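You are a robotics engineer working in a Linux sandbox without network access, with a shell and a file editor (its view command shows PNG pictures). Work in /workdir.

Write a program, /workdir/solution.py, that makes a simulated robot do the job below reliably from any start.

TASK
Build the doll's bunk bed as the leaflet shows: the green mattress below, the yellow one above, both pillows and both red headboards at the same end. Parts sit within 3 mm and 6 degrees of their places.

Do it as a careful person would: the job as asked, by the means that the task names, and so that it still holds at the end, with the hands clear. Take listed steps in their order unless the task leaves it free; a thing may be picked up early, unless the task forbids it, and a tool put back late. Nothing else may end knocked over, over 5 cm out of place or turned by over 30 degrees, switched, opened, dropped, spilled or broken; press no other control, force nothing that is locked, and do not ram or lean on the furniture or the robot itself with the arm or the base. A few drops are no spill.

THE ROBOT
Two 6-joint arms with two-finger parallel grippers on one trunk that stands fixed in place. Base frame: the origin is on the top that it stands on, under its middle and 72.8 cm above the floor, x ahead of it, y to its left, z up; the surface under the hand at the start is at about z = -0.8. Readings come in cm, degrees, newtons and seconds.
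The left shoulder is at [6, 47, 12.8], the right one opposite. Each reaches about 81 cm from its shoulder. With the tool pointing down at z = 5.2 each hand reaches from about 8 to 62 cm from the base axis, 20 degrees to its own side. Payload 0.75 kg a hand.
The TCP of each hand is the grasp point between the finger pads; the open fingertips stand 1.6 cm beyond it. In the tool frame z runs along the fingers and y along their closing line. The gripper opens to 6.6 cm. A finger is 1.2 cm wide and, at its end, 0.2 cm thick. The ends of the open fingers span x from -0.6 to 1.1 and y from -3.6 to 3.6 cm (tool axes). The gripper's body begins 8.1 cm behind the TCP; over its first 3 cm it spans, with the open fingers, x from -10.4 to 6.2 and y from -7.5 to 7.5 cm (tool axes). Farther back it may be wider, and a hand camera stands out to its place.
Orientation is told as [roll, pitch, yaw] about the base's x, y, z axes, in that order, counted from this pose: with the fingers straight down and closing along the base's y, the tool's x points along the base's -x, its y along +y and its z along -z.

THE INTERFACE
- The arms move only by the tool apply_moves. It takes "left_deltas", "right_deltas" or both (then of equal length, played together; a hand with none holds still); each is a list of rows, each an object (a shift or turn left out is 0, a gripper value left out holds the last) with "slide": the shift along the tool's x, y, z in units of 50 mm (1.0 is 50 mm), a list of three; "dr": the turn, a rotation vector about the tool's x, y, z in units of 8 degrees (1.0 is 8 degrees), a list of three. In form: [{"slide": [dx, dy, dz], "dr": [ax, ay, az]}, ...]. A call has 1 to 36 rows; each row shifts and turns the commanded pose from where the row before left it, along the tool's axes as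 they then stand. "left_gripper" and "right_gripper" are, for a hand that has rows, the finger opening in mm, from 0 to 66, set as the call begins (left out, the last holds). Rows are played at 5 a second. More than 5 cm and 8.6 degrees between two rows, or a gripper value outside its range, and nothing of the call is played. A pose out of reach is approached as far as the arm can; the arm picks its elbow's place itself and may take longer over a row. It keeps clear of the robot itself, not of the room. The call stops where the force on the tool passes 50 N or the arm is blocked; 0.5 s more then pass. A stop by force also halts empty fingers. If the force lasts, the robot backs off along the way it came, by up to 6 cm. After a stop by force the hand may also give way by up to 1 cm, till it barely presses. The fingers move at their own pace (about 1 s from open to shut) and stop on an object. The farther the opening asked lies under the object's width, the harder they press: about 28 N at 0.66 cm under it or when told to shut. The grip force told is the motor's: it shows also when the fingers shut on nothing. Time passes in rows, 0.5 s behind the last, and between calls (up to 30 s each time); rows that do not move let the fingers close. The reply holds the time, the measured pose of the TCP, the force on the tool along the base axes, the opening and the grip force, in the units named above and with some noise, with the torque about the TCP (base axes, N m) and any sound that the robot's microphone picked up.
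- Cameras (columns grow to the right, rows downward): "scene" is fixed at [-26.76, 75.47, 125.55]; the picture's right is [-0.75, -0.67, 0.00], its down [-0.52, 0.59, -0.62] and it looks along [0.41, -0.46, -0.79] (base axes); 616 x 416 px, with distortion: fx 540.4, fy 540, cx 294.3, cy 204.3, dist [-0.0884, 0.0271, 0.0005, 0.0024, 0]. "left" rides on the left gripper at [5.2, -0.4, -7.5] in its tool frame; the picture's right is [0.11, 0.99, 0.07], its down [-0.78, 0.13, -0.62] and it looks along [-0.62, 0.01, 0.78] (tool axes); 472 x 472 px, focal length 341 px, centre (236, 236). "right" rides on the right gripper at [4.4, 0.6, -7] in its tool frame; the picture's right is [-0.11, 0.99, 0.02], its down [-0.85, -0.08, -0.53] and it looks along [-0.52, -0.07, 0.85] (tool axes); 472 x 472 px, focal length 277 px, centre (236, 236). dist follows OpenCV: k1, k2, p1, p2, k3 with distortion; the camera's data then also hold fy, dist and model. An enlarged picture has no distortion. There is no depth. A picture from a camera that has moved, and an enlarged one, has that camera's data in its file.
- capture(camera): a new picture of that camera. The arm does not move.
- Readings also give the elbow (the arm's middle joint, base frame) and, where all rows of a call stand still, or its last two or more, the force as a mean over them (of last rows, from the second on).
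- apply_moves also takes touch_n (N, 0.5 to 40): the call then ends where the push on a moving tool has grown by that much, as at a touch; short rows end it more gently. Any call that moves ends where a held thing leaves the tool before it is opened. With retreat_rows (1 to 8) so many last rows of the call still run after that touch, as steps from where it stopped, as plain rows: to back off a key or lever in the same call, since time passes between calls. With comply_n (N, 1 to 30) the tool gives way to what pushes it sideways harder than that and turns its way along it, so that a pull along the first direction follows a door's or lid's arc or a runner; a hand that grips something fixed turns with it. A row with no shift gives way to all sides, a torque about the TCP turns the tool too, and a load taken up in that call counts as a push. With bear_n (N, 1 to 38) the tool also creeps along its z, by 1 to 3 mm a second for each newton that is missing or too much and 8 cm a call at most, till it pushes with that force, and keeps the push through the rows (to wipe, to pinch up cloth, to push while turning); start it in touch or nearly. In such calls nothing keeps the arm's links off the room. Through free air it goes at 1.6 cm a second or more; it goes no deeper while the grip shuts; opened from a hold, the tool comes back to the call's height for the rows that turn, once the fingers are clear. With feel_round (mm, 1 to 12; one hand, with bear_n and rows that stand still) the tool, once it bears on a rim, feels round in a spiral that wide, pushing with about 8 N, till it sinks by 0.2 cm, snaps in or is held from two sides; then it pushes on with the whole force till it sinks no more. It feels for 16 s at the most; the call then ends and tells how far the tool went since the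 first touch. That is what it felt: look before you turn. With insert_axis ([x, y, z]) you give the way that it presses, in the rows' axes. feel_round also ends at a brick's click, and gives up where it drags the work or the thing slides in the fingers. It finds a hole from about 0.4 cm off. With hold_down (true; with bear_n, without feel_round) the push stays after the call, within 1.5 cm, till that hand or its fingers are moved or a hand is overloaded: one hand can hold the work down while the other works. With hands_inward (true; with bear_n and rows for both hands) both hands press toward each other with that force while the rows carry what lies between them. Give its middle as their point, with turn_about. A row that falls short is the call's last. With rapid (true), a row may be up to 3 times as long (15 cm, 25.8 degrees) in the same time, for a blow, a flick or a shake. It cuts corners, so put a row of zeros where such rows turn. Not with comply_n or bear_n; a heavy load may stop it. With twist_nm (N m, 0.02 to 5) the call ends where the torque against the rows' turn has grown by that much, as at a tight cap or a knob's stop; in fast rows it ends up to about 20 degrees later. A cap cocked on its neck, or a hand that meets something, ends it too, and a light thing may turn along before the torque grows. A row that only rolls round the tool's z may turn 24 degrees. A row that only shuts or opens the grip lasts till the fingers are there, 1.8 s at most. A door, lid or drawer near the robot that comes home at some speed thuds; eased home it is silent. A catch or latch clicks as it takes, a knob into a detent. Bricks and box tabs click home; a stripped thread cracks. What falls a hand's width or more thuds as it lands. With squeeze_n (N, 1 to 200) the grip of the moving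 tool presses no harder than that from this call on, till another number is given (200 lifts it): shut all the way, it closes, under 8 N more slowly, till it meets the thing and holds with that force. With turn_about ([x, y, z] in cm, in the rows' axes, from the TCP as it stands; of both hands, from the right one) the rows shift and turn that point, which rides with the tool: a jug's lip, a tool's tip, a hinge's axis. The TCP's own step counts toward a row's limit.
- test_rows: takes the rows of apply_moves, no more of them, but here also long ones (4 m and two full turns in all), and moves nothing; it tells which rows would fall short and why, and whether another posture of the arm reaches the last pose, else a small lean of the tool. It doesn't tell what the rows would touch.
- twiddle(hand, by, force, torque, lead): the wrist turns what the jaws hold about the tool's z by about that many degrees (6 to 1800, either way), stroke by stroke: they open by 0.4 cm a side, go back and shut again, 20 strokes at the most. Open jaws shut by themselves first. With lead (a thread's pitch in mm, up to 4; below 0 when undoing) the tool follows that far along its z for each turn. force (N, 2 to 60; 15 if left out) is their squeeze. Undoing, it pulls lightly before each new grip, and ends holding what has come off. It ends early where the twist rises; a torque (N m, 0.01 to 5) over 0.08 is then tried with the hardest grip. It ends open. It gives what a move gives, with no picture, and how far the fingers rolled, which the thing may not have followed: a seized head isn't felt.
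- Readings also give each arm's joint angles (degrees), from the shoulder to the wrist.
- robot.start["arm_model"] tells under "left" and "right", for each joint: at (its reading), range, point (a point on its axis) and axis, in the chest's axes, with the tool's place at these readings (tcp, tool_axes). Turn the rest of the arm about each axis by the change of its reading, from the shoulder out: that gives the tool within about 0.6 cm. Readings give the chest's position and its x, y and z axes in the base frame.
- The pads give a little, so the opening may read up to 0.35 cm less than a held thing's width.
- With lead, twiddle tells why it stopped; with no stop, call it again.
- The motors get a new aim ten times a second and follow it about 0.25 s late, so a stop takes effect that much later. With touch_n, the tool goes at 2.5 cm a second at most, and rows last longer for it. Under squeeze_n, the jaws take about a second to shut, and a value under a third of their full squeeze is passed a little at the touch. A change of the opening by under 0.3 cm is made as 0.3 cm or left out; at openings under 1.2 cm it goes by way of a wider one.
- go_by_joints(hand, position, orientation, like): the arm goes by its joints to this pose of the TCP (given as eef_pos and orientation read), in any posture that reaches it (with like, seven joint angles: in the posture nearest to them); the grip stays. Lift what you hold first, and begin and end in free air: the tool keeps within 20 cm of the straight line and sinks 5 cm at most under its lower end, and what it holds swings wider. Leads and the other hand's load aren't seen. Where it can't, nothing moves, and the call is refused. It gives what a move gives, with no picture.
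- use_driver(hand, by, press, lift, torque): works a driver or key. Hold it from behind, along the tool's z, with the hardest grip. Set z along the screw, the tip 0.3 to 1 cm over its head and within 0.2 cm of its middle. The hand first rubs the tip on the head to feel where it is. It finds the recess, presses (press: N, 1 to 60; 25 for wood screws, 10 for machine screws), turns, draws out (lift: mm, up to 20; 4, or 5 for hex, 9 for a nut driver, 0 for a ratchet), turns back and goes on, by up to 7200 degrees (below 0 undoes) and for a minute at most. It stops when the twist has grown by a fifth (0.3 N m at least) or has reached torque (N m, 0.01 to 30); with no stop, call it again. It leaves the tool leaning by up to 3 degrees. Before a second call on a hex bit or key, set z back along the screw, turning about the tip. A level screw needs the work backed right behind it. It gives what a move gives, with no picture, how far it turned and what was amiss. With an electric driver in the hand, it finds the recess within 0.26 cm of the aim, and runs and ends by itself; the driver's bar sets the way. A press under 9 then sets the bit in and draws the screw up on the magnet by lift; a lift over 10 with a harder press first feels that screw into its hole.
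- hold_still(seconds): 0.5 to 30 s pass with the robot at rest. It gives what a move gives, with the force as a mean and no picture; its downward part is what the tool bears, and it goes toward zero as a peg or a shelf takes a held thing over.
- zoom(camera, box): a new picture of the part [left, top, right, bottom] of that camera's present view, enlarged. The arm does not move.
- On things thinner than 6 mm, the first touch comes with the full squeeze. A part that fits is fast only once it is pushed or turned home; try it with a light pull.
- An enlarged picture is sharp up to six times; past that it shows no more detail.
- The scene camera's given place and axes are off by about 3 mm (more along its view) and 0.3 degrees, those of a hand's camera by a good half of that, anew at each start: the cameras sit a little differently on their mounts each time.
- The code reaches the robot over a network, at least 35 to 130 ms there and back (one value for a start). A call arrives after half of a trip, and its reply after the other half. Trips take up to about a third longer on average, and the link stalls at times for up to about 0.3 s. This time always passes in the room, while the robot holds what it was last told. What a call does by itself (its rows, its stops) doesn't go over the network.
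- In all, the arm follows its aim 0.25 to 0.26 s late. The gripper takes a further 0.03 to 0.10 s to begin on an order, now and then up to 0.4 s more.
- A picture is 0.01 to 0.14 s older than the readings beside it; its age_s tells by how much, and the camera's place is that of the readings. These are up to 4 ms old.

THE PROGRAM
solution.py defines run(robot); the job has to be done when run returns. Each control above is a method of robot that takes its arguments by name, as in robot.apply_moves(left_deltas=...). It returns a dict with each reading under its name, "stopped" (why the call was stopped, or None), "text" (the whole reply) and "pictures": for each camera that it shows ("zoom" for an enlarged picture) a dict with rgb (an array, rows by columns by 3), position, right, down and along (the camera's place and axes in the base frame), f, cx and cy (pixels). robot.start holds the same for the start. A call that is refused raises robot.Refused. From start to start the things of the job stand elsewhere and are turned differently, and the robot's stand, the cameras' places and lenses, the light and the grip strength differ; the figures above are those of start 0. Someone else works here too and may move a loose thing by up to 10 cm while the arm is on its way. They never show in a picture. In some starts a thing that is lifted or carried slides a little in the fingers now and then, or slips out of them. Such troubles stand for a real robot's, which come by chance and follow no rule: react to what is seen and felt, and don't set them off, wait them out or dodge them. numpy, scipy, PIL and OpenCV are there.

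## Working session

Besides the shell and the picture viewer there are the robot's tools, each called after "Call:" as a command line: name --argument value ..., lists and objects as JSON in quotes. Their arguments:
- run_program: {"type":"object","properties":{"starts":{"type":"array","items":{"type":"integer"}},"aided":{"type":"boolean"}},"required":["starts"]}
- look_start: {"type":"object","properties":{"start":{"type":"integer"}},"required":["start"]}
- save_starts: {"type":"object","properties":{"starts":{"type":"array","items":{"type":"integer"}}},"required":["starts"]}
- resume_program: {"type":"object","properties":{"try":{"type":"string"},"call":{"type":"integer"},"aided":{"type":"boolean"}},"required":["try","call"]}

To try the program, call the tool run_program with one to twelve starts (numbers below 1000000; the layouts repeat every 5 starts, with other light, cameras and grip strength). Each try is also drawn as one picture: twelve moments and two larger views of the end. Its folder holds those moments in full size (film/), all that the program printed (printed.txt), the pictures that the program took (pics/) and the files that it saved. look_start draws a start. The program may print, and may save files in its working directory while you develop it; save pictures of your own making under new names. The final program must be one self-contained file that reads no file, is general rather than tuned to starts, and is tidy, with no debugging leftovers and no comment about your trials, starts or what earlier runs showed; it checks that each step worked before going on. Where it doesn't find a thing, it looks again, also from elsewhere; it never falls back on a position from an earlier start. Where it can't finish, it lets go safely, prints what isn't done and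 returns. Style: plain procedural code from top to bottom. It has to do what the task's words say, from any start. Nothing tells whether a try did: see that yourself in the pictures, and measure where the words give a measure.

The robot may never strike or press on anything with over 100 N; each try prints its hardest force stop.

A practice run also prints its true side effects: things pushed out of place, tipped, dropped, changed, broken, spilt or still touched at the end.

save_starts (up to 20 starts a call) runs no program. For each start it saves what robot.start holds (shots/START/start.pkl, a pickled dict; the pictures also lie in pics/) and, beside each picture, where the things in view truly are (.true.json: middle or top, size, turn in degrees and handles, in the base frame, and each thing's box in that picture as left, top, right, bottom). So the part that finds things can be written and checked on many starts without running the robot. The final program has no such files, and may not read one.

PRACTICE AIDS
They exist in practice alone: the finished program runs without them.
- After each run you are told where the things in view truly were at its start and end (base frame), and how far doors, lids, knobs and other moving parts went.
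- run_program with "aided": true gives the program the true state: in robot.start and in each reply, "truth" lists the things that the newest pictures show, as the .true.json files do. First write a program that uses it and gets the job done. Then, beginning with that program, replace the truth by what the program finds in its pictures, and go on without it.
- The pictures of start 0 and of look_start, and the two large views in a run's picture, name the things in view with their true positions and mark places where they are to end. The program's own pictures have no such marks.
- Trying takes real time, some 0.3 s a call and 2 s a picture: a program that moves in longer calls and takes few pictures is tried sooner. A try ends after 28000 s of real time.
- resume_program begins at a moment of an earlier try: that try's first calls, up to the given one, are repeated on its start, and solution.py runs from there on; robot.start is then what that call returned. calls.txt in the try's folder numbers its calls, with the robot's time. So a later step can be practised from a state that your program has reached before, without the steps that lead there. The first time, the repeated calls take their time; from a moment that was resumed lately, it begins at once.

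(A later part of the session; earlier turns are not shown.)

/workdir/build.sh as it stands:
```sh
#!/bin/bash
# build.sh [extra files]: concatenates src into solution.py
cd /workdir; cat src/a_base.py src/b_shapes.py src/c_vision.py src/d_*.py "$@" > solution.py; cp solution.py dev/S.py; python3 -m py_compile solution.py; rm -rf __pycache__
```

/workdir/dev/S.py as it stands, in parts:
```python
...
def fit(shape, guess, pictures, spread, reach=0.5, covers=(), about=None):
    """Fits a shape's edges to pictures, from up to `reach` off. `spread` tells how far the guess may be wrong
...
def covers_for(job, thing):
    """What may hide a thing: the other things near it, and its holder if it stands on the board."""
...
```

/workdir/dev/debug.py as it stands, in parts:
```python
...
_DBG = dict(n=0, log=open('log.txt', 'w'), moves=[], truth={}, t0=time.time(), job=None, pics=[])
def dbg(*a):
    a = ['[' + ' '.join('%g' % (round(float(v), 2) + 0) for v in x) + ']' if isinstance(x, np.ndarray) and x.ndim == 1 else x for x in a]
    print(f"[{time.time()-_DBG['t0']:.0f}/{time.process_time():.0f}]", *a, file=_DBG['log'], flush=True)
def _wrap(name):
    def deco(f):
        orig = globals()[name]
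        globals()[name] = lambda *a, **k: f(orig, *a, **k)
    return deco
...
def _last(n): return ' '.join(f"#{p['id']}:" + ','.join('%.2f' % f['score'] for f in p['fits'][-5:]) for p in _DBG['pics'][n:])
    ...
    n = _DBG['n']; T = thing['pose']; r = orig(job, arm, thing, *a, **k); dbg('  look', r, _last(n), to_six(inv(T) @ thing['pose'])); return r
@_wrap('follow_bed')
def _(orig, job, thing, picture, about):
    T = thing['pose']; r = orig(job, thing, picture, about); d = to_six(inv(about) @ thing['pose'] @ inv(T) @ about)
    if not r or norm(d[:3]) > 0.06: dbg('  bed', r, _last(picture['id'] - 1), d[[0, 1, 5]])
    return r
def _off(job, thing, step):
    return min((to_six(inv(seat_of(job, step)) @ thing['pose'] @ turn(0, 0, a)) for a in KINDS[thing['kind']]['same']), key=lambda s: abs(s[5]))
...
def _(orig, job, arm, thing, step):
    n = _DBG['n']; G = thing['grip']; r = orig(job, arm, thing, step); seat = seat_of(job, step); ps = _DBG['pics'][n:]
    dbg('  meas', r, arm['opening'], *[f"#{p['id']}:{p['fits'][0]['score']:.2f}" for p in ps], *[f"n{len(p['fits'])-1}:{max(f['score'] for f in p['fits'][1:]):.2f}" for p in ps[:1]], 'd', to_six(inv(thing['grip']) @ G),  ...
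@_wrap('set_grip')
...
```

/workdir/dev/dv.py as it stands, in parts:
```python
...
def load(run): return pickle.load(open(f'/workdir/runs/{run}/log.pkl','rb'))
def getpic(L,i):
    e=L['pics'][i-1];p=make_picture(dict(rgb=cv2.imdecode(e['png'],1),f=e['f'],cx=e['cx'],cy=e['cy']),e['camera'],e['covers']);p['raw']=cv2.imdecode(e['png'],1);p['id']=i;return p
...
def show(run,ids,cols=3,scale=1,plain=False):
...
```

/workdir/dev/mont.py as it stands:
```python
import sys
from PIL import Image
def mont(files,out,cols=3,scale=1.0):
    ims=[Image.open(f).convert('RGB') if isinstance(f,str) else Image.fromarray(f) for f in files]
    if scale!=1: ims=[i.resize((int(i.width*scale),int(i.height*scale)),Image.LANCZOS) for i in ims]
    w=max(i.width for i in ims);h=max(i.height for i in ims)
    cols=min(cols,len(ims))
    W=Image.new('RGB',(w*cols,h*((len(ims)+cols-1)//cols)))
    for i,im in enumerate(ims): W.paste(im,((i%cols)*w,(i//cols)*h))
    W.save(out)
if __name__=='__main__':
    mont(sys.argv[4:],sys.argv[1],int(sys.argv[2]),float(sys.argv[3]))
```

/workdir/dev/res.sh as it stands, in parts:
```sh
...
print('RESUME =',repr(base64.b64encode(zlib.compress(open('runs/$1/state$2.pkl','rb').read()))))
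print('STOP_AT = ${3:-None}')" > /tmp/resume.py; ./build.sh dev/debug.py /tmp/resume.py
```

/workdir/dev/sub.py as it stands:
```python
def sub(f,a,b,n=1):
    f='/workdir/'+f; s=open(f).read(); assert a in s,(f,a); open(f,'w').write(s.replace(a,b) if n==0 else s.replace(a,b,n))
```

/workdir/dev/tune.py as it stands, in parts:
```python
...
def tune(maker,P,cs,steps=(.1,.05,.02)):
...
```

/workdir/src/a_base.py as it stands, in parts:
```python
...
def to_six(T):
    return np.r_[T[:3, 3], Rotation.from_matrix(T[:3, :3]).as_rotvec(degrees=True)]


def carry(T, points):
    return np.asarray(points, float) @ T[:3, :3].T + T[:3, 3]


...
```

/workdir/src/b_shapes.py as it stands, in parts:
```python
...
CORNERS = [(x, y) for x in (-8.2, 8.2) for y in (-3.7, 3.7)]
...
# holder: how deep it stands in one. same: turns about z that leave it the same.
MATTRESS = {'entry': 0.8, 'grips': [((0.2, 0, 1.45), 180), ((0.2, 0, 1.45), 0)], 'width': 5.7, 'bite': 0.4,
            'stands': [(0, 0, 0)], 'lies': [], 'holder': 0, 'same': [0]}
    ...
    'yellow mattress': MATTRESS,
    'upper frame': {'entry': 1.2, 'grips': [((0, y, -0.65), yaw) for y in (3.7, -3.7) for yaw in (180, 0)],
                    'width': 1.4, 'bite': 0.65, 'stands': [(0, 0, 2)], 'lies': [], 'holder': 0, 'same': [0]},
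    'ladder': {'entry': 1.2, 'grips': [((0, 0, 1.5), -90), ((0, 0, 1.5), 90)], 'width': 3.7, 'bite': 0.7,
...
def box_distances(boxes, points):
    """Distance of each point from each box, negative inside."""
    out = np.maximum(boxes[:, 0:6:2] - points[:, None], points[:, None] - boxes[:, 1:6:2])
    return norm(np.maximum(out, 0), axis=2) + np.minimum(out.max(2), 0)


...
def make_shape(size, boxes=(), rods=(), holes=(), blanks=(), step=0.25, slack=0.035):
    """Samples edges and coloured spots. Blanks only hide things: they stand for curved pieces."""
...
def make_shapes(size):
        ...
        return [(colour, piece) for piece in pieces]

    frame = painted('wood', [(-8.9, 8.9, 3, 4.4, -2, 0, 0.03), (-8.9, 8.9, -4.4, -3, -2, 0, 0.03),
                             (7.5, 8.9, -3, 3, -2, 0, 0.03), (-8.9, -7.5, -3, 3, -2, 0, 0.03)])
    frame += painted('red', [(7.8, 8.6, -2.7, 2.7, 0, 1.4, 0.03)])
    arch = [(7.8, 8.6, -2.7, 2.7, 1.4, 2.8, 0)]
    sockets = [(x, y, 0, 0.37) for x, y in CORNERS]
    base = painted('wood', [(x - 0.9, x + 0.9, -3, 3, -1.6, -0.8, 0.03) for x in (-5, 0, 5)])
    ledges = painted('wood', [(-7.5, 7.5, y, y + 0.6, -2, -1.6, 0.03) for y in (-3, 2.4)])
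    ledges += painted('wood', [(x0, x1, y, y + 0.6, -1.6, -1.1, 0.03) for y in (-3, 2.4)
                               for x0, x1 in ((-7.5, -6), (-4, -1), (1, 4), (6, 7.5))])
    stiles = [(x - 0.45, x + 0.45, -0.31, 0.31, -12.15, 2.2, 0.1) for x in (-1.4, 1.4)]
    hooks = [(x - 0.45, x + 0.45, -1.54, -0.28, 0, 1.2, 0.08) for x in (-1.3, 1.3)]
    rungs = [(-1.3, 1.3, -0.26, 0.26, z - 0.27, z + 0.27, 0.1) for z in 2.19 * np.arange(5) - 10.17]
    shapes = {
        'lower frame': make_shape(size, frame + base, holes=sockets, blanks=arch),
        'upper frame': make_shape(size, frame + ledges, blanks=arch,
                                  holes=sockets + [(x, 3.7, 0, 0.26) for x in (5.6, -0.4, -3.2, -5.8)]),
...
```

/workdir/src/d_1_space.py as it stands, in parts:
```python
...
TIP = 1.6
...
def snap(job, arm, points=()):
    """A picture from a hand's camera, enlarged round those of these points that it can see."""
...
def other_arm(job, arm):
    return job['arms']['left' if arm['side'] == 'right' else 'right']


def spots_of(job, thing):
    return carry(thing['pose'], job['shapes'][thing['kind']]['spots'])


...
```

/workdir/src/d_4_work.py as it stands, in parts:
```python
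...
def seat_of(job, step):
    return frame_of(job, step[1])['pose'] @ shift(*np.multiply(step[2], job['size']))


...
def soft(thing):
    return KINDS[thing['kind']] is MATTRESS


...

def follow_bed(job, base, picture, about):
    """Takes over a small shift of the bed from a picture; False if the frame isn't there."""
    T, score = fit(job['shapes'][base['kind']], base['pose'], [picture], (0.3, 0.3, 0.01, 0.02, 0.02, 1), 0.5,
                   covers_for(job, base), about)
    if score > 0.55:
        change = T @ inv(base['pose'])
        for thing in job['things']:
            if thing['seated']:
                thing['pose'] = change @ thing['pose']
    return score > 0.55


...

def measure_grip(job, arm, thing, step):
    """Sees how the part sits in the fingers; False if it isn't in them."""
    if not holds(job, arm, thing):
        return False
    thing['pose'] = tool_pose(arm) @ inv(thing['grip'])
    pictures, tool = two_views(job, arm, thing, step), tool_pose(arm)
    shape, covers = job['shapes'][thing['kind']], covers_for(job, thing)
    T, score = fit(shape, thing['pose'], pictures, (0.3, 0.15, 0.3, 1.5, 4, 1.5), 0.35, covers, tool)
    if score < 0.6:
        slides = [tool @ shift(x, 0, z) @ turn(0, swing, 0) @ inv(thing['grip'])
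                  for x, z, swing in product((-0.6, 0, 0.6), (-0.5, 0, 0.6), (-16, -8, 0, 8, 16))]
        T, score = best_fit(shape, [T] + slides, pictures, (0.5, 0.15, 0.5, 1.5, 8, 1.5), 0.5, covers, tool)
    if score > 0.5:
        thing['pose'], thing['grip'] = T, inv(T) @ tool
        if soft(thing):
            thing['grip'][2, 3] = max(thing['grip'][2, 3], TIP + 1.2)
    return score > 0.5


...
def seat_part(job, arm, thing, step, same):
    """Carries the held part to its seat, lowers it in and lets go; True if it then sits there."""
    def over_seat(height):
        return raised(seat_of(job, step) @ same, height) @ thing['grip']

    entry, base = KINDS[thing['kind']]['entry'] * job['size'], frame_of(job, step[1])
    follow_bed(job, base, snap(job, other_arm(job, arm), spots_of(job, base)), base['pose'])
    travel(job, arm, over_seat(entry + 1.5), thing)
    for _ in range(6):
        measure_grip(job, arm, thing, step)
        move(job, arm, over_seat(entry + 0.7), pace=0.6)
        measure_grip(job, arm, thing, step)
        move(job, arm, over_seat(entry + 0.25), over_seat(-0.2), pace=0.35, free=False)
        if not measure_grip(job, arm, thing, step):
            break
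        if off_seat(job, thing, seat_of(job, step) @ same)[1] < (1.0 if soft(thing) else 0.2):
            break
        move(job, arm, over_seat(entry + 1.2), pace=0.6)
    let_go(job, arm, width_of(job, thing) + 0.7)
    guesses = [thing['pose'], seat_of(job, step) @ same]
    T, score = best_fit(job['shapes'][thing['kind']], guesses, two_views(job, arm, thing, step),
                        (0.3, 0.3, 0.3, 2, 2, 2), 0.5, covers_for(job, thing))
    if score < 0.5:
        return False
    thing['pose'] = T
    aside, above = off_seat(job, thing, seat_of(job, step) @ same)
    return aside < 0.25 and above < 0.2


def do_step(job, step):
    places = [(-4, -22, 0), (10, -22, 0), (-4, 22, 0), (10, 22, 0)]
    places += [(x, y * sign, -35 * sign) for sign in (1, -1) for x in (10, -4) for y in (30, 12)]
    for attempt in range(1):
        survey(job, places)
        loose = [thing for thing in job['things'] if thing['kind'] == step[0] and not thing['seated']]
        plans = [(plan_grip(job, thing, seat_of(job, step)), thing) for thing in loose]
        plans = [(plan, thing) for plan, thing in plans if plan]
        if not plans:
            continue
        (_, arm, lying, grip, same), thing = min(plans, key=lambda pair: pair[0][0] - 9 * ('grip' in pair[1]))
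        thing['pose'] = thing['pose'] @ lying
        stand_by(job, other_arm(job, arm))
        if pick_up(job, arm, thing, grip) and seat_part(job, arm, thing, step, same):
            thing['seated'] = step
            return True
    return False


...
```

```bash
cd /workdir && sed -n '/PICK green/,$p' runs/016_start1/log.txt | grep -v "move\|  grip\|plan" | cut -c1-170 ; sed -n '/STEP (.upper/,$p' runs/016_start1/log.txt | cut -c1-200;  sed -n '/STEP (.upper/,$p' runs/016_start2/log.txt | cut -c1-200 | head -40
```

```text
[172/40] PICK green mattress True 5.22
[178/40]   meas True 5.22 #41:0.00 #42:0.82 n1:0.83 d [0.09 -0.05 0.38 0.21 0.23 -0.12] off [0.16 0.18 2.76 0.45 -0.39 -0.05] reg [0 -0.03 0.04]
[182/41]   meas True 5.22 #43:0.00 #44:0.82 n47:0.89 d [0 0 0 0.43 -0.11 -0.03] off [0.09 0.07 2.25 0.54 -0.06 -0.09] reg [0 -0.01 -0.01]
[186/42]   meas True 5.22 #45:0.51 #46:0.76 n1:0.66 d [-0.19 -0.02 0.01 -0.34 -2.94 0.79] off [-0.28 0.09 0.3 -0.38 2.83 -0.86] reg [0.06 0 -0.14]
[192/42]   bed True #48:0.77 [0.11 0.31 1.71]
[192/42] SEAT green mattress True #47:0.60,0.89,0.90 #48:0.77,0.89,0.90 [-0.2 -0.02 -0.03 0.27 1.19 -0.76]
[192/42] STEP ('post', 'lower frame', (-8.2, -3.7, 3.6)) call 88
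[200/44]   look True #49:0.90 [-0.02 -0.02 0.01 -0.01 0.11 0]
[207/44] PICK post True 1.22
[218/45]   meas True 1.22 #51:0.79 #52:0.75 n1:0.81 d [-0.14 -0.06 -0.06 -0.12 -0.03 0.07] off [-0.1 0.08 3.06 -0.24 0.31 -0.29] reg [0.04 0 -0.08]
[221/45]   meas True 1.22 #53:0.81 #54:0.75 n1:0.85 d [0.01 0.02 0 -0.01 -0.05 -0.01] off [0.05 0.14 1.58 0.05 -0.19 0.15] reg [0.02 0.02 -0.09]
[226/45]   bed True #56:0.70 [-0.14 0.03 -0.71]
[226/45]   meas True 1.22 #55:0.76 #56:0.70 n1:0.83 d [0.01 -0.03 0.09 -0.15 1.45 0.07] off [-0.11 -0.03 -0.07 0.33 -1.12 0.5] reg [0.08 0.02 -0.03]
[231/45] SEAT post True #57:0.77,0.78,0.77 #58:0.75,0.78,0.77 [-0.06 -0.02 -0.01 0.01 -0.1 0.28]
[231/45] STEP ('post', 'lower frame', (-8.2, 3.7, 3.6)) call 110
[237/47]   look True #59:0.79 [-0.05 -0.03 0.07 -0.03 -0.5 -0.01]
[244/47] PICK post True 1.18
[253/48]   meas True 1.18 #61:0.90 #62:0.90 n1:0.82 d [-0.06 0.03 0.01 -0.19 0.1 0.05] off [-0.18 -0.12 3.04 -0.04 0.14 0.3] reg [0.01 0.04 -0.03]
[256/48]   meas True 1.18 #63:0.80 #64:0.92 n1:0.85 d [-0.06 0.02 -0.06 0.09 0.19 0.02] off [0.04 -0.05 1.78 0.17 -0.41 0.14] reg [0.05 0.06 -0.07]
[260/48]   bed True #66:0.91 [0.06 0.07 -0.24]
[261/48]   meas True 1.22 #65:0.74 #66:0.91 n1:0.87 d [-0.02 0 0.02 0.64 0.98 -0.16] off [-0.12 -0.05 0.03 0.62 -0.64 0.13] reg [0.07 0.05 -0.06]
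[266/48] SEAT post True #67:0.84,0.89,0.89 #68:0.89,0.89,0.89 [-0.06 -0.02 0.07 -0.07 -0.09 -0.06]
[266/48] STEP ('post', 'lower frame', (8.2, -3.7, 3.6)) call 132
[271/50]   look True #69:0.88 [-0.02 0 -0.04 -0.06 -0.19 0]
[278/50] PICK post True 1.18
[282/50]   meas True 1.18 #71:0.74 #72:0.63 n1:0.81 d [-0.18 0.02 0.11 0.44 0.23 -0.03] off [-0.13 0.05 2.57 0.51 -0.02 0.02] reg [0.1 -0.01 -0.07]
[285/50]   meas True 1.18 #73:0.58 #74:0.64 n1:0.75 d [-0.09 -0.05 -0.1 -0.1 0.28 0.06] off [0.01 0.11 1.94 0.24 -0.44 -0.05] reg [0.13 -0.06 -0.02]
[290/50]   meas True 1.18 #75:0.62 #76:0.61 n1:0.74 d [0.1 0.04 0.13 -0.13 0.5 0.02] off [-0.05 0 -0.05 0.16 -0.37 -0.35] reg [0.09 -0.02 -0.04]
[296/50] SEAT post True #77:0.65,0.75,0.76 #78:0.63,0.75,0.76 [-0.06 0.01 0.01 0.01 -0.09 0.05]
[296/50] STEP ('post', 'lower frame', (8.2, 3.7, 3.6)) call 153
[300/51]   look True #79:0.76 [-0.08 -0.06 0.04 -0.12 -0.25 -0.01]
[307/51] PICK post True 1.22
[314/52]   meas True 1.22 #81:0.82 #82:0.62 n1:0.88 d [-0.23 0.1 0 0.34 1.32 0] off [-0.09 -0.1 2.69 0.72 -1.09 0.03] reg [0.08 0.02 0]
[317/52]   meas True 1.22 #83:0.79 #84:0.62 n1:0.87 d [0.02 0.01 0.03 0.01 -0.05 -0.02] off [-0.06 -0.08 1.82 -0.22 -0.19 0.19] reg [0.08 0.02 0]
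[322/52]   bed False #86:0.52 [0 0 0]
[322/52]   meas True 1.22 #85:0.83 #86:0.52 n1:0.82 d [0.09 0.03 0.03 -0.09 -0.26 0.04] off [0.02 0 0.01 0.06 0.34 -0.07] reg [0.04 0.06 -0.01]
[328/52] SEAT post True #87:0.86,0.89,0.89 #88:0.58,0.89,0.89 [-0.05 -0.01 0 0.03 -0.29 -0.2]
[328/52] STEP ('upper frame', 'lower frame', (0, 0, 9.2)) call 174
[334/52]   look True #89:0.71 [0.06 0.13 -0.23 0.47 -0.02 -0.06]
[343/52] PICK upper frame False 6.59
[328/52] STEP ('upper frame', 'lower frame', (0, 0, 9.2)) call 174
[328/52] plan upper frame (0.83, 'left', 'lean', -5) [-43 -56 88 8 62 -125]
[334/52]     move l [20.8 20.2 12.9] [37.3 20.2 12.9] [37.3 20.2 6] miss [0.07 -0.09 0.09] [0 0.2 -0.1] F [1.0, -0.7, 4.3] t 349.1
[334/52]   look True #89:0.71 [0.06 0.13 -0.23 0.47 -0.02 -0.06]
[335/52]     move l [37.4 20.3 4.8] miss [0 0 0.01] [0 0.1 0.1] F [1.2, 0.4, 3.4] t 350.6
[337/52]     move l [37.4 20.5 2.3] miss [-0.07 -0.01 0.09] [0.1 0 0.1] F [1.4, -1.0, 2.7] t 352.8
[339/52]     grip 0 1.92 28.5
[340/52]     grip 3.52 3.51 0.0
[341/52]     move l [37.3 20.2 5.8] miss [-0.07 -0.14 0] [-0.1 0 0.1] F [0.2, 0.1, -4.3] t 358.5
[343/52]     grip 6.6 6.59 0.0
[343/52] PICK upper frame False 6.59
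[349/52]     move l [37.3 20.1 28.2] [16.3 20.3 28.2] miss [-0.11 0.07 -0.02] [-0.1 -0.3 -0.1] F [2.9, -2.9, 4.3] t 370.7
[388/71] STEP ('upper frame', 'lower frame', (0, 0, 9.2)) call 206
[388/71] plan upper frame (0.78, 'left', 'lean', -5) [-36 -62 97 0 58 -118]
[392/72]     move l [20.8 24.1 12.8] [36.6 24.1 12.8] [36.6 24.1 6.3] miss [0.01 -0.1 0.04] [-0.1 -0.2 -0.3] F [1.7, -1.1, 3.4] t 402.0
[393/72]   look True #108:0.73 [0.02 0.08 -0.18 0.27 0.03 -0.02]
[394/72]     move l [36.7 24.2 5.1] miss [0.03 -0.06 0.03] [0 -0.2 0] F [0.5, -1.0, 4.0] t 403.5
[395/72]     move l [36.8 24.4 2.6] miss [0.03 -0.06 0.07] [-0.2 -0.1 0] F [0.8, -0.9, 3.1] t 405.6
[397/72]     grip 0 1.33 28.8
[399/72]     move l [36.7 24.4 6.1] miss [-0.08 0.08 -0.13] [0.3 0.4 0.1] F [-0.9, -0.9, -6.0] t 410.0
[399/72] PICK upper frame True 1.33
[409/72]     move l [36.6 24.5 15.5] [21 1.6 15.5] miss [-0.02 0.09 -0.17] [0.3 0.1 0.2] F [-3.0, 9.4, -2.9] t 420.2
[410/72]   meas True 1.33 #110:0.74 #111:0.72 n1:0.71 d [0.13 0.11 -0.09 -0.37 -0.13 0] off [0.3 -0.09 2.56 -0.23 -0.24 0.28] reg [0 0.06 -0.02]
[412/72]     move l [20.9 1.4 14.7] miss [0.02 -0.06 0.13] [0 -0.2 -0.1] F [1.1, -1.8, 2.3] t 422.1
[413/72]   bed True #113:0.60 [-0.11 0 0.02]
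[413/72]   meas True 1.33 #112:0.65 #113:0.60 n1:0.65 d [0.01 0 0.01 0.08 -0.02 -0.02] off [0.05 -0.01 1.93 -0.01 -0.12 -0.09] reg [0 0.06 -0.02]
[417/72]     move l [20.9 1.3 14.2] [20.9 1.3 12.6] miss [0.07 -0.37 1.28] [-1.7 -0.5 -0.2] F [2.9, -5.8, 19.6] t 425.8
[418/72]   bed True #115:0.64 [-0.11 0.01 0.04]
[419/72]   meas True 1.33 #114:0.72 #115:0.64 n1:0.67 d [-0.01 0.02 0.01 0.28 1.53 -0.15] off [-0.28 -0.08 1.05 -0.16 0.11 -0.13] reg [0 0.08 -0.01]
[421/72]     move l [20.9 1.2 15.2] miss [0 -0.05 -0.18] [0 0 0.4] F [0.1, -1.4, -5.5] t 428.1
[422/73]   meas True 1.33 #116:0.65 #117:0.69 n1:0.63 d [0 -0.05 -0.01 -0.01 0.01 0.03] off [-0.05 0.04 2.15 0.11 -0.09 0.34] reg [0 0.03 -0.02]
[424/73]     move l [20.9 1.2 14.7] miss [0.07 0 0.19] [0 -0.1 -0.2] F [3.9, -9.2, 0.4] t 429.8
[425/73]   meas True 1.33 #118:0.65 #119:0.62 n1:0.67 d [-0.01 0.02 -0.01 0 0.04 0] off [-0.04 -0.08 2.04 0 -0.12 -0.24] reg [0 0.05 -0.02]
[429/73]     move l [20.9 1.2 14.2] [20.9 1.2 12.6] miss [-0.05 -0.41 1.28] [-1.9 -0.4 -0.2] F [2.2, -5.9, 18.8] t 433.5
[431/73]   meas True 1.33 #120:0.82 #121:0.64 n1:0.65 d [-0.02 0.03 0 -0.01 1.78 -0.21] off [-0.39 0.04 1.06 -0.38 -0.01 -0.02] reg [0 0.08 -0.01]
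[433/73]     move l [20.9 1.2 15.2] miss [-0.09 -0.01 -0.15] [0.3 0 0.2] F [-0.2, 0.2, -6.2] t 435.7
[434/73]   meas True 1.33 #122:0.65 #123:0.69 n1:0.64 d [-0.03 -0.02 0.02 0.09 -0.11 0.04] off [-0.06 0.13 2.15 0.22 -0.22 0.1] reg [0 0.06 -0.02]
[436/73]     move l [20.9 1.2 14.7] miss [-0.04 -0.06 0.05] [-0.3 -0.1 0] F [3.8, -10.5, 0.7] t 437.4
[437/73]   meas True 1.33 #124:0.65 #125:0.69 n1:0.63 d [0.02 0 0 0.02 0.01 -0.03] off [-0.07 0.07 1.87 0.07 0.14 0] reg [0 0.06 -0.02]
[442/73]     move l [20.9 1.2 14.2] [20.9 1.2 12.6] miss [0 -0.41 1.27] [-1.7 -0.5 -0.4] F [2.4, -6.6, 19.2] t 441.1
[443/74]   meas True 1.33 #126:0.78 #127:0.63 n1:0.63 d [0 0.02 0 0.02 1.47 -0.03] off [-0.43 -0.02 1.04 -0.36 0.1 -0.38] reg [0 0.08 -0.01]
[446/74]     move l [20.9 1.2 15.2] miss [-0.09 -0.01 -0.13] [0 0.2 0] F [0.3, 0.5, -5.3] t 443.4
[447/74]   meas True 1.33 #128:0.65 #129:0.68 n1:0.61 d [-0.05 -0.01 0 0.05 0.02 0.05] off [-0.06 0.11 2.2 0.28 -0.17 -0.04] reg [0 0.07 -0.02]
[449/74]     move l [20.9 1.2 14.7] miss [0.08 0 0.12] [-0.2 -0.3 -0.2] F [2.5, -6.7, -1.3] t 445.1
[450/74]   meas True 1.33 #130:0.65 #131:0.59 n1:0.63 d [0 -0.01 0 0.04 0 0.02] off [-0.01 -0.06 1.94 -0.1 0.06 -0.17] reg [0 0.06 -0.02]
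[455/74]     move l [20.9 1.2 14.2] [20.9 1.2 12.6] miss [0.04 -0.32 1.29] [-1.8 -0.6 -0.3] F [3.3, -6.4, 20.1] t 448.7
[456/74]   meas True 1.33 #132:0.82 #133:0.64 n1:0.63 d [-0.01 0.04 0.01 0.68 1.51 0.06] off [-0.37 -0.09 1.02 0.08 0.13 -0.47] reg [0 0.08 -0.01]
[459/74]     move l [20.8 1.2 15.2] miss [-0.03 0.03 -0.17] [0.2 0.3 -0.3] F [-0.6, -0.7, -6.4] t 451.2
[460/75]   meas True 1.33 #134:0.64 #135:0.70 n1:0.65 d [-0.02 -0.02 0.01 0.07 -0.01 0.01] off [0 0.07 2.13 0.43 -0.34 -0.3] reg [0 0.06 -0.01]
[462/75]     move l [20.9 1.3 14.7] miss [-0.03 0 0.13] [-0.1 0.1 0] F [2.8, -9.3, 0.6] t 452.9
[463/75]   meas True 1.33 #136:0.66 #137:0.67 n1:0.63 d [0.01 0.01 0 0.04 0.01 -0.01] off [-0.04 0.04 1.93 0.27 0.07 0.07] reg [0 0.07 -0.01]
[468/75]     move l [20.9 1.3 14.2] [20.9 1.3 12.6] miss [-0.06 -0.38 1.28] [-1.7 -0.6 -0.4] F [1.6, -6.3, 19.8] t 456.5
```

```bash
cd /workdir && python3 dev/dv.py 016_start2 3 1.15 108 124 125 126 127 141; tail -12 runs/016_start2/log.txt | cut -c1-200
```

```text
[472/75]     move l [20.9 1.3 15.2] miss [-0.08 -0.08 -0.07] [0.2 0 0.1] F [-0.5, 0.1, -4.6] t 458.8
[473/75]   meas True 1.33 #140:0.60 #141:0.68 n1:0.66 d [0 -0.02 0.01 -0.01 -0.02 0.05] off [-0.1 0.1 2.27 0.05 -0.3 0.04] reg [0 0.04 -0.01]
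[475/75]     move l [20.9 1.3 14.7] miss [-0.04 -0.04 0.1] [0 -0.1 -0.1] F [3.8, -9.3, -0.7] t 460.7
[476/75]   meas True 1.33 #142:0.71 #143:0.63 n1:0.60 d [0.02 0 -0.01 -0.04 0.01 0] off [-0.04 0.03 1.94 -0.13 -0.09 -0.05] reg [0 0.04 0]
[481/75]     move l [20.9 1.3 14.2] [20.9 1.3 12.6] miss [0.07 -0.34 1.29] [-1.5 -0.7 -0.1] F [2.6, -6.3, 19.9] t 464.4
[482/76]   meas True 1.33 #144:0.82 #145:0.64 n1:0.66 d [-0.03 0.03 0.02 0.37 1.25 -0.25] off [-0.36 -0.11 1.05 -0.2 0.17 0.08] reg [0 0.07 -0.01]
[485/76]     move l [20.8 1.3 15.2] miss [0 0.05 -0.17] [0.1 0.1 0.2] F [-0.1, -0.1, -5.7] t 466.7
[487/76]     grip 2.07 2.03 0.0
[488/76]     move l [20.8 2.1 18.7] miss [-0.02 0 0.14] [-0.3 -0.1 0.1] F [0.0, -0.5, -5.1] t 470.6
[489/76]     grip 6.6 6.55 0.0
[490/76] SEAT upper frame False #146:0.66,0.70,0.16 #147:0.64,0.70,0.16 [0 0.08 1.11 0.45 -0.02 -0.04]
[494/76]     move l [20.9 2.2 28.7] [16 22.5 28.7] miss [-0.02 -0.05 0.16] [-0.4 -0.2 0.1] F [1.3, -4.8, 4.1] t 478.4
```

View /workdir/pics/m.png

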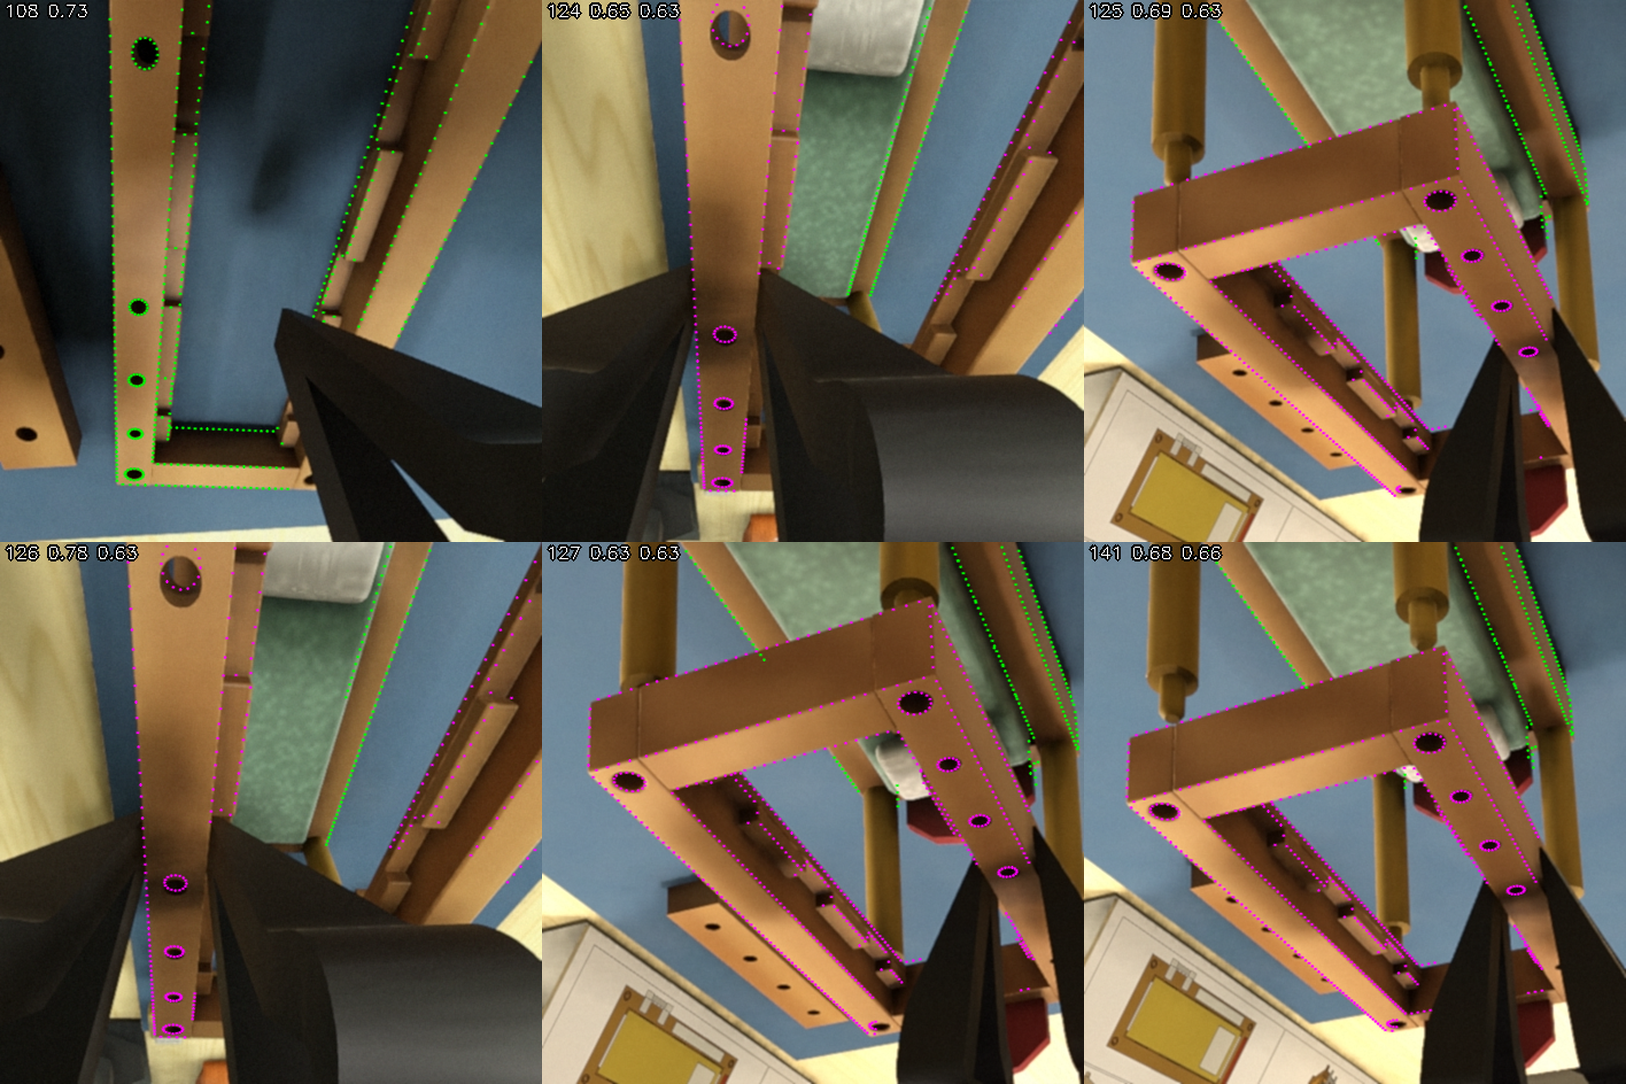

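```bash
cd /workdir && cat > dev/t1.py <<'E'
from dv import *
ims=[]
for run,ids in (('016_start2',(108,124,146)),('016_start1',(89,))):
    L=load(run);print(L['job']['size'],[t for t in L['truth'] if 'frame' in t['name']],[a['errors'] for a in L['job']['arms'].values()])
    for i in ids:
        p=getpic(L,i);im=(255*(p['raw']/255.)**.7).astype(np.uint8);ims.append(im)
mont(ims,'/workdir/pics/m.png',2,1.6)
E
cd dev && python3 t1.py
```

```text
0.9768387844760877 [{'name': 'upper bunk frame', 'centre': [33.2, 25.0, 2.8], 'size': [17.5, 8.6, 4.7], 'yaw': 82.0, 'tilt': 0, 'foot_top_z': [0.4, 5.1]}, {'name': 'lower bunk frame', 'centre': [25.0, 1.3, 3.4], 'size': [17.5, 8.6, 5.9], 'yaw': -90.0, 'tilt': 0, 'foot_top_z': [0.4, 6.3]}] [array([-2.41,  0.35, -0.38,  4.87, -0.6 , -4.62,  0.3 ,  0.21, -0.02,  0.04,  0.03,  0.38, -0.2 , -0.  ,  0.13,  0.01,  0.17, -0.01, -0.04, -0.06]), array([-0.78,  0.36,  0.05,  2.42,  1.52,  2.21, -0.08, -0.77,  0.02, -0.04, -0.05,  0.05, -0.61, -0.  ,  0.14, -0.07, -0.03, -0.14,  0.21,  0.14])]
0.9583948138479054 [{'name': 'upper bunk frame', 'centre': [33.8, 21.0, 2.5], 'size': [17.2, 8.5, 4.6], 'yaw': 84.0, 'tilt': 0, 'foot_top_z': [0.2, 4.8]}, {'name': 'lower bunk frame', 'centre': [24.1, -1.1, 3.1], 'size': [17.2, 8.5, 5.8], 'yaw': -95.0, 'tilt': 0, 'foot_top_z': [0.2, 6.0]}] [array([ 0.75,  0.49,  0.11, -3.1 , -0.71, -3.85, -0.05,  0.3 , -0.  ,  0.42,  0.09, -0.1 , -0.47,  0.  ,  0.1 , -0.07, -0.07, -0.17, -0.15, -0.11]), array([-0.95, -0.03,  0.02,  4.06, -0.57, -6.55, -0.08, -0.61,  0.  , -0.42, -0.08,  0.23, -0.16, -0.  ,  0.05, -0.01, -0.04, -0.06, -0.01, -0.03])]
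```

View /workdir/pics/m.png

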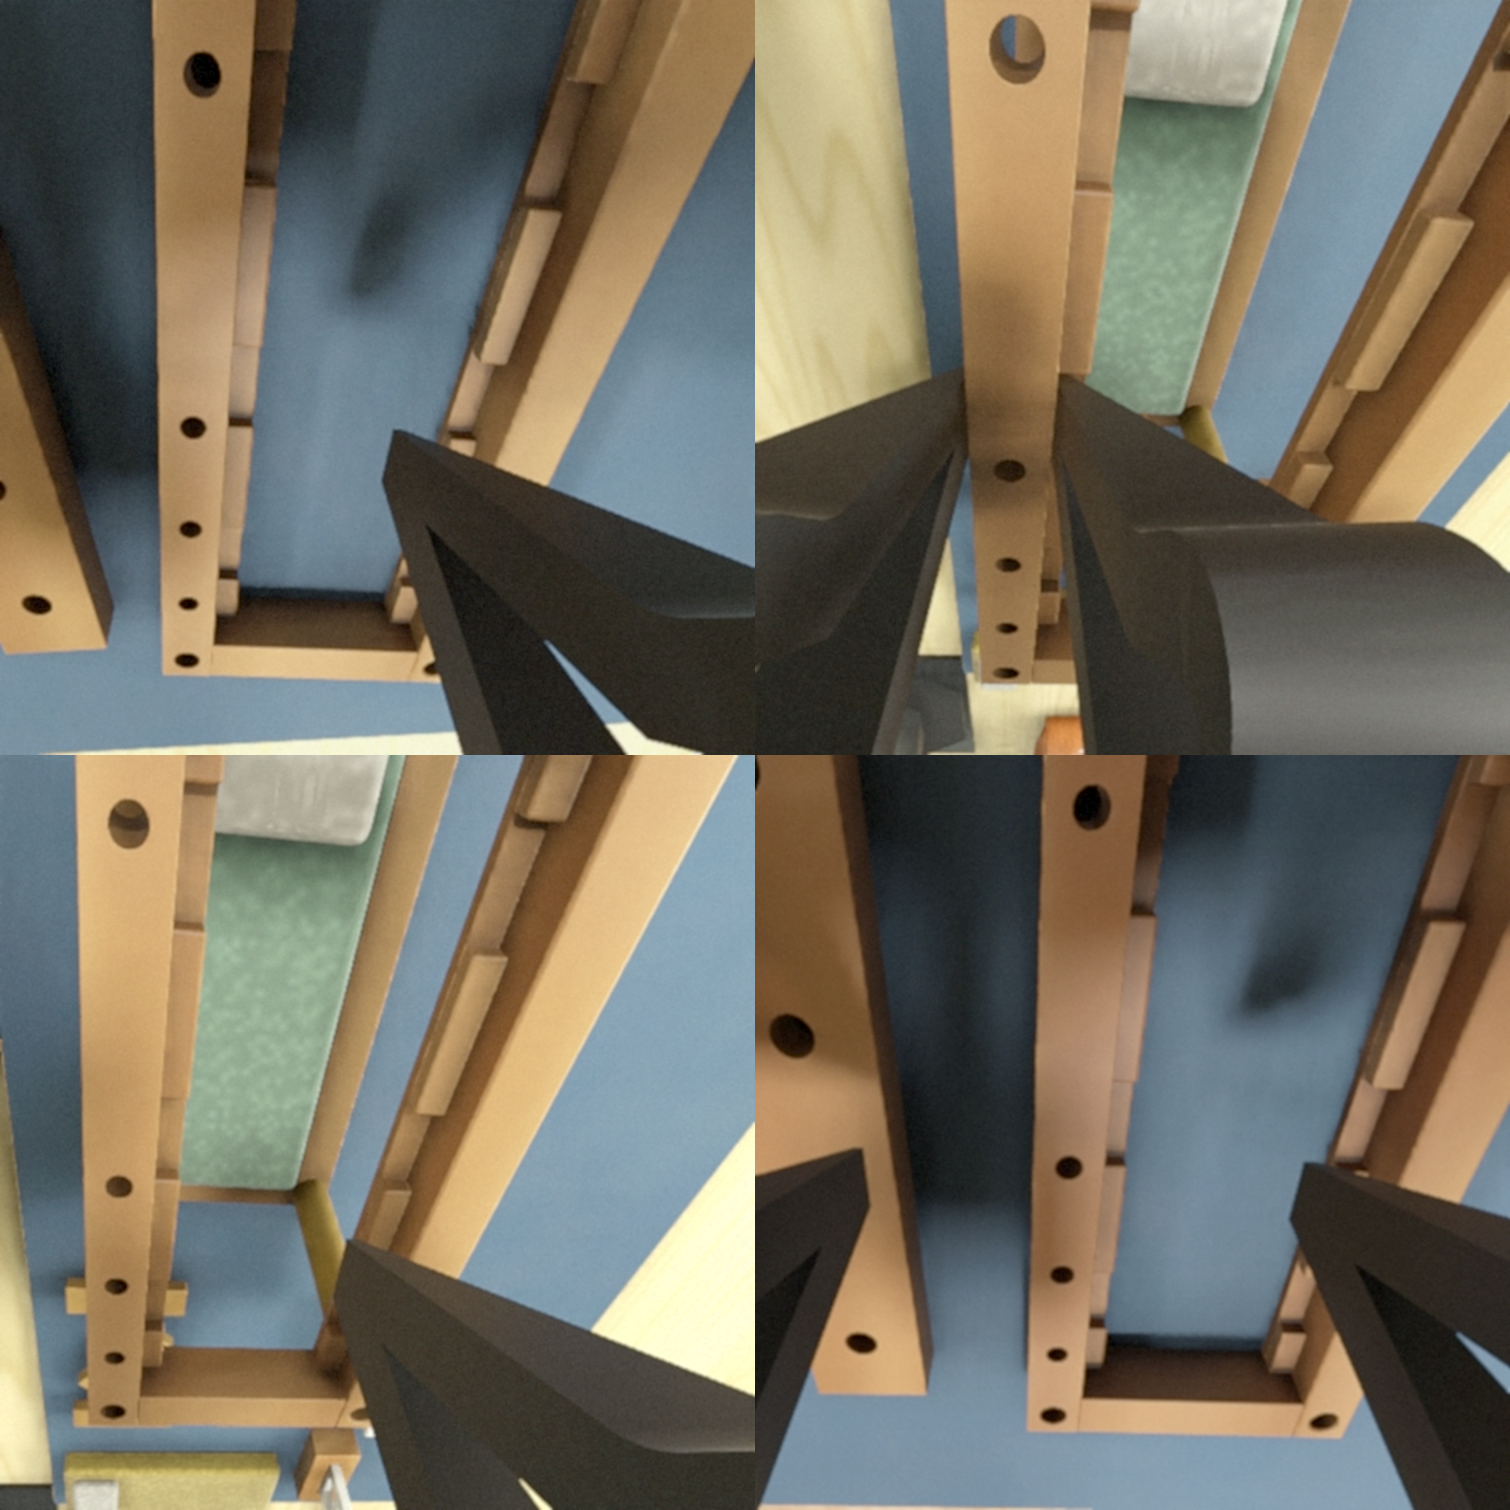

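```bash
cd /workdir && cat > dev/t1.py <<'E'
from tune import *
cs=[]
for run,ids in (('016_start2',(108,124,146,125,141)),('016_start1',(89,))):
    L=load(run)
    for i in ids:
        f=max([f for f in L['pics'][i-1]['fits'] if len(f['shape']['holes'])==8],key=lambda f:f['score']);p=getpic(L,i);p['camera']=f['camera']
        T,s=fit(f['shape'],f['T'],[p],(1,1,1,3,3,3),.3,f['covers']);print(i,f['score'],s,to_six(inv(f['T'])@T), T[2,3]-L['job']['board']-2*L['job']['size']);f['T']=T
        cs.append((L['job']['size'],f,[p]))
def mk(s,P):
    w=lambda l:[('wood',b) for b in l];i=P['i'];l=P['l'];h=P['h'];k=P['k']
    fr=w([(-8.9,8.9,i,4.4,-2,0,.03),(-8.9,8.9,-4.4,-i,-2,0,.03),(7.5,8.9,-i,i,-2,0,.03),(-8.9,-7.5,-i,i,-2,0,.03)])+[('red',(7.8,8.6,-2.7,2.7,0,1.4,.03))]
    fr+=w([(-7.5,7.5,a,b,-2,P['lz'],.03) for a,b in((-i,-l),(l,i))])
    fr+=w([(x0,x1,a,b,P['lz'],P['sz'],.03) for a,b in((-i,-k),(k,i)) for x0,x1 in((-P['e'],-5-h),(-5+h,-h),(h,5-h),(5+h,P['e']))])
    return make_shape(s,fr,blanks=[(7.8,8.6,-2.7,2.7,1.4,2.8,0)],holes=[(x,y,0,.37) for x,y in CORNERS]+[(P[x],3.7,0,P['r']) for x in('x1','x2','x3','x4')])
tune(mk,dict(i=3,l=2.4,k=2.4,lz=-1.6,sz=-1.1,h=1,e=7.5,x1=5.6,x2=-.4,x3=-3.2,x4=-5.8,r=.26),cs,(.1,.04))
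E
cd dev && time python3 t1.py
```

```text
108 0.7267150580169056 0.7356685551656656 [-0.01 -0.   -0.   -0.05  0.01 -0.  ] -0.07439571452537663
124 0.6253458348543468 0.7537675354650695 [-0.11 -0.01 -0.02  0.59 -0.31  0.05] 12.033952153695004
146 0.6989421921494712 0.7660590169747132 [-0.08 -0.01 -0.05  0.21  0.05 -0.05] 11.240188119390867
125 0.6253458348543468 0.7786029587965473 [-0.1   0.09  0.12 -0.14 -0.32  0.23] 12.17686236201057
141 0.6595415951138814 0.8161148187170038 [-0.09  0.08  0.1  -0.06 -0.24  0.19] 12.549040439681153
89 0.7054044705905405 0.7052645620436153 [-0.   -0.   -0.   -0.01  0.01 -0.  ] -0.07817976796642934
6 (np.float64(0.025531248885423814), np.float64(0.7595231490836678))
(np.float64(0.02466998163563815), np.float64(0.7722258731818209)) {'i': 3, 'l': 2.4, 'k': 2.4, 'lz': -1.7, 'sz': -1.2, 'h': 1, 'e': 7.5, 'x1': 5.6, 'x2': -0.4, 'x3': -3.2, 'x4': -5.8, 'r': 0.26}
(np.float64(0.02377257933856486), np.float64(0.7855975040435378)) {'i': 3, 'l': 2.4, 'k': 2.4, 'lz': -1.66, 'sz': -1.16, 'h': 0.96, 'e': 7.5, 'x1': 5.6, 'x2': -0.4, 'x3': -3.2, 'x4': -5.8, 'r': 0.26}
real	0m17.897s
user	0m17.896s
sys	0m0.104s
```

```bash
cd /workdir && python3 dev/dv.py 016_start1 4 0.9 45 46 74 86
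```

```text
(no output)
```

View /workdir/pics/m.png

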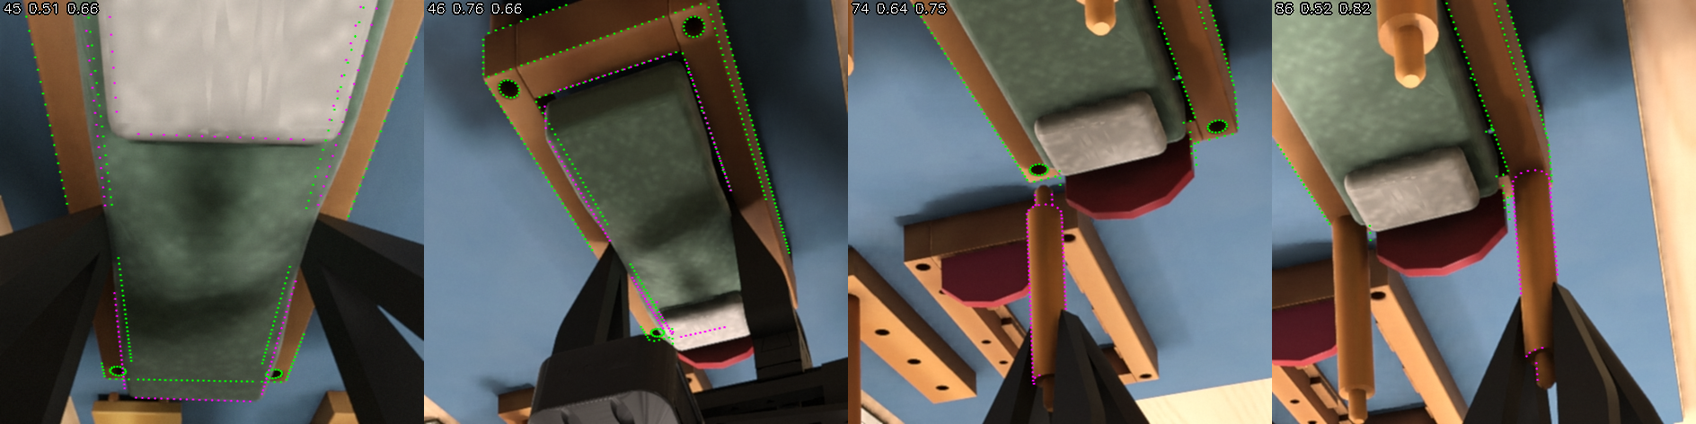

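```bash
cd /workdir && python3 - <<'E'
import sys; sys.path.insert(0,'dev')
from sub import sub
sub('src/b_shapes.py',"MATTRESS = {'entry': 0.8","MATTRESS = {'entry': 0.4")
sub('src/b_shapes.py',"((0, y, -0.65), yaw)","((0, y, -0.45), yaw)")
sub('src/b_shapes.py',"'width': 1.4, 'bite': 0.65","'width': 1.4, 'bite': 0.45")
sub('src/b_shapes.py',"y + 0.6, -2, -1.6, 0.03)","y + 0.6, -2, -1.63, 0.03)")
sub('src/b_shapes.py',"y + 0.6, -1.6, -1.1, 0.03)","y + 0.6, -1.63, -1.15, 0.03)")
s=open('src/d_4_work.py').read()
a=s.index('def follow_bed(');b=s.index('def measure_grip')
s=s[:a]+'''def top_frame(job):
    """The highest frame of the bed so far, and its shape with the posts that stand."""
    built = [thing for thing in job['things'] if thing['seated']]
    frame = max((thing for thing in built if 'frame' in thing['kind']), key=lambda thing: thing['pose'][2, 3])
    rods = [rod + (inv(frame['pose']) @ post['pose'])[[0, 1, 3, 2, 2], [3, 3, 0, 3, 3]]
            for post in built if post['kind'] == 'post' for rod in job['shapes']['post']['rods']]
    return frame, dict(job['shapes'][frame['kind']], rods=np.reshape(rods, (-1, 5)))


def follow_bed(job, arm, closer=()):
    """Looks at the whole bed and takes over a small shift of it; False if it isn't there."""
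    frame, shape = top_frame(job)
    whole = snap(job, arm, np.vstack([spots_of(job, thing) for thing in job['things'] if thing['seated']]))
    T, score = fit(shape, frame['pose'], [whole, *closer], (0.3, 0.3, 0.01, 0.02, 0.02, 1), 0.5, covers_for(job, frame))
    if score > 0.55:
        change = T @ inv(frame['pose'])
        for thing in job['things']:
            if thing['seated']:
                thing['pose'] = change @ thing['pose']
    return score > 0.55


def two_views(job, arm, thing, step):
    """Pictures of a part and its seat from both hands, made to agree by the frame that both show."""
    (frame, shape), own, seat = top_frame(job), job['shapes'][thing['kind']], seat_of(job, step)
    around = np.vstack([spots_of(job, other) for other in job['things'] if other['seated']])
    around = around[box_distances(own['bounds'], carry(inv(seat), around)).min(1) < 4]
    near, far = (snap(job, each, np.vstack([spots_of(job, thing), carry(seat, own['spots']), around]))
                 for each in (arm, other_arm(job, arm)))
    follow_bed(job, other_arm(job, arm), [far])
    T, score = fit(shape, frame['pose'], [near], (0.1, 0.1, 0.05, 0.1, 0.1, 0.3), 0.3, covers_for(job, frame), seat)
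    if score > 0.4:
        change = frame['pose'] @ inv(T)
        near['camera'] = change @ near['camera']
        near['covers'] = [(fingers, change @ tool) for fingers, tool in near['covers']]
    return [near, far]


'''+s[b:]
s=s.replace("max(thing['grip'][2, 3], TIP + 1.2)","max(thing['grip'][2, 3], TIP + 1.3)")
s=s.replace("""            thing['seated'] = step
""","""            thing['seated'], thing['pose'] = step, seat_of(job, step)
""")
s=s.replace("(1.0 if soft(thing) else 0.2)","(0.7 if soft(thing) else 0.2)")
open('src/d_4_work.py','w').write(s)
s=open('dev/debug.py').read()
a=s.index("@_wrap('follow_bed')");b=s.index("def _off")
s=s[:a]+'''@_wrap('follow_bed')
def _(orig, job, *a):
    thing = top_frame(job)[0]; n = _DBG['n']; T = thing['pose']; r = orig(job, *a); d = to_six(inv(T) @ thing['pose'])
    if not r or norm(d[:3]) > 0.05 or abs(d[5]) > .3: dbg('  bed', r, _last(n), d)
    return r
'''+s[b:]
s=s.replace("d', to_six(inv(thing['grip']) @ G)","d', to_six(inv(thing['grip']) @ G).round(1)")
open('dev/debug.py','w').write(s)
E
cat > dev/lg.sh <<'E'
#!/bin/bash
# lg.sh RUN from-pattern : log without moves
sed -n "/${2:-STEP}/,\$p" /workdir/runs/$1/log.txt | grep -v "   move\|   grip\|plan" | cut -d' ' -f2- | cut -c1-${3:-170}
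E
chmod +x dev/lg.sh; ./build.sh dev/debug.py
```

```text
(no output)
```

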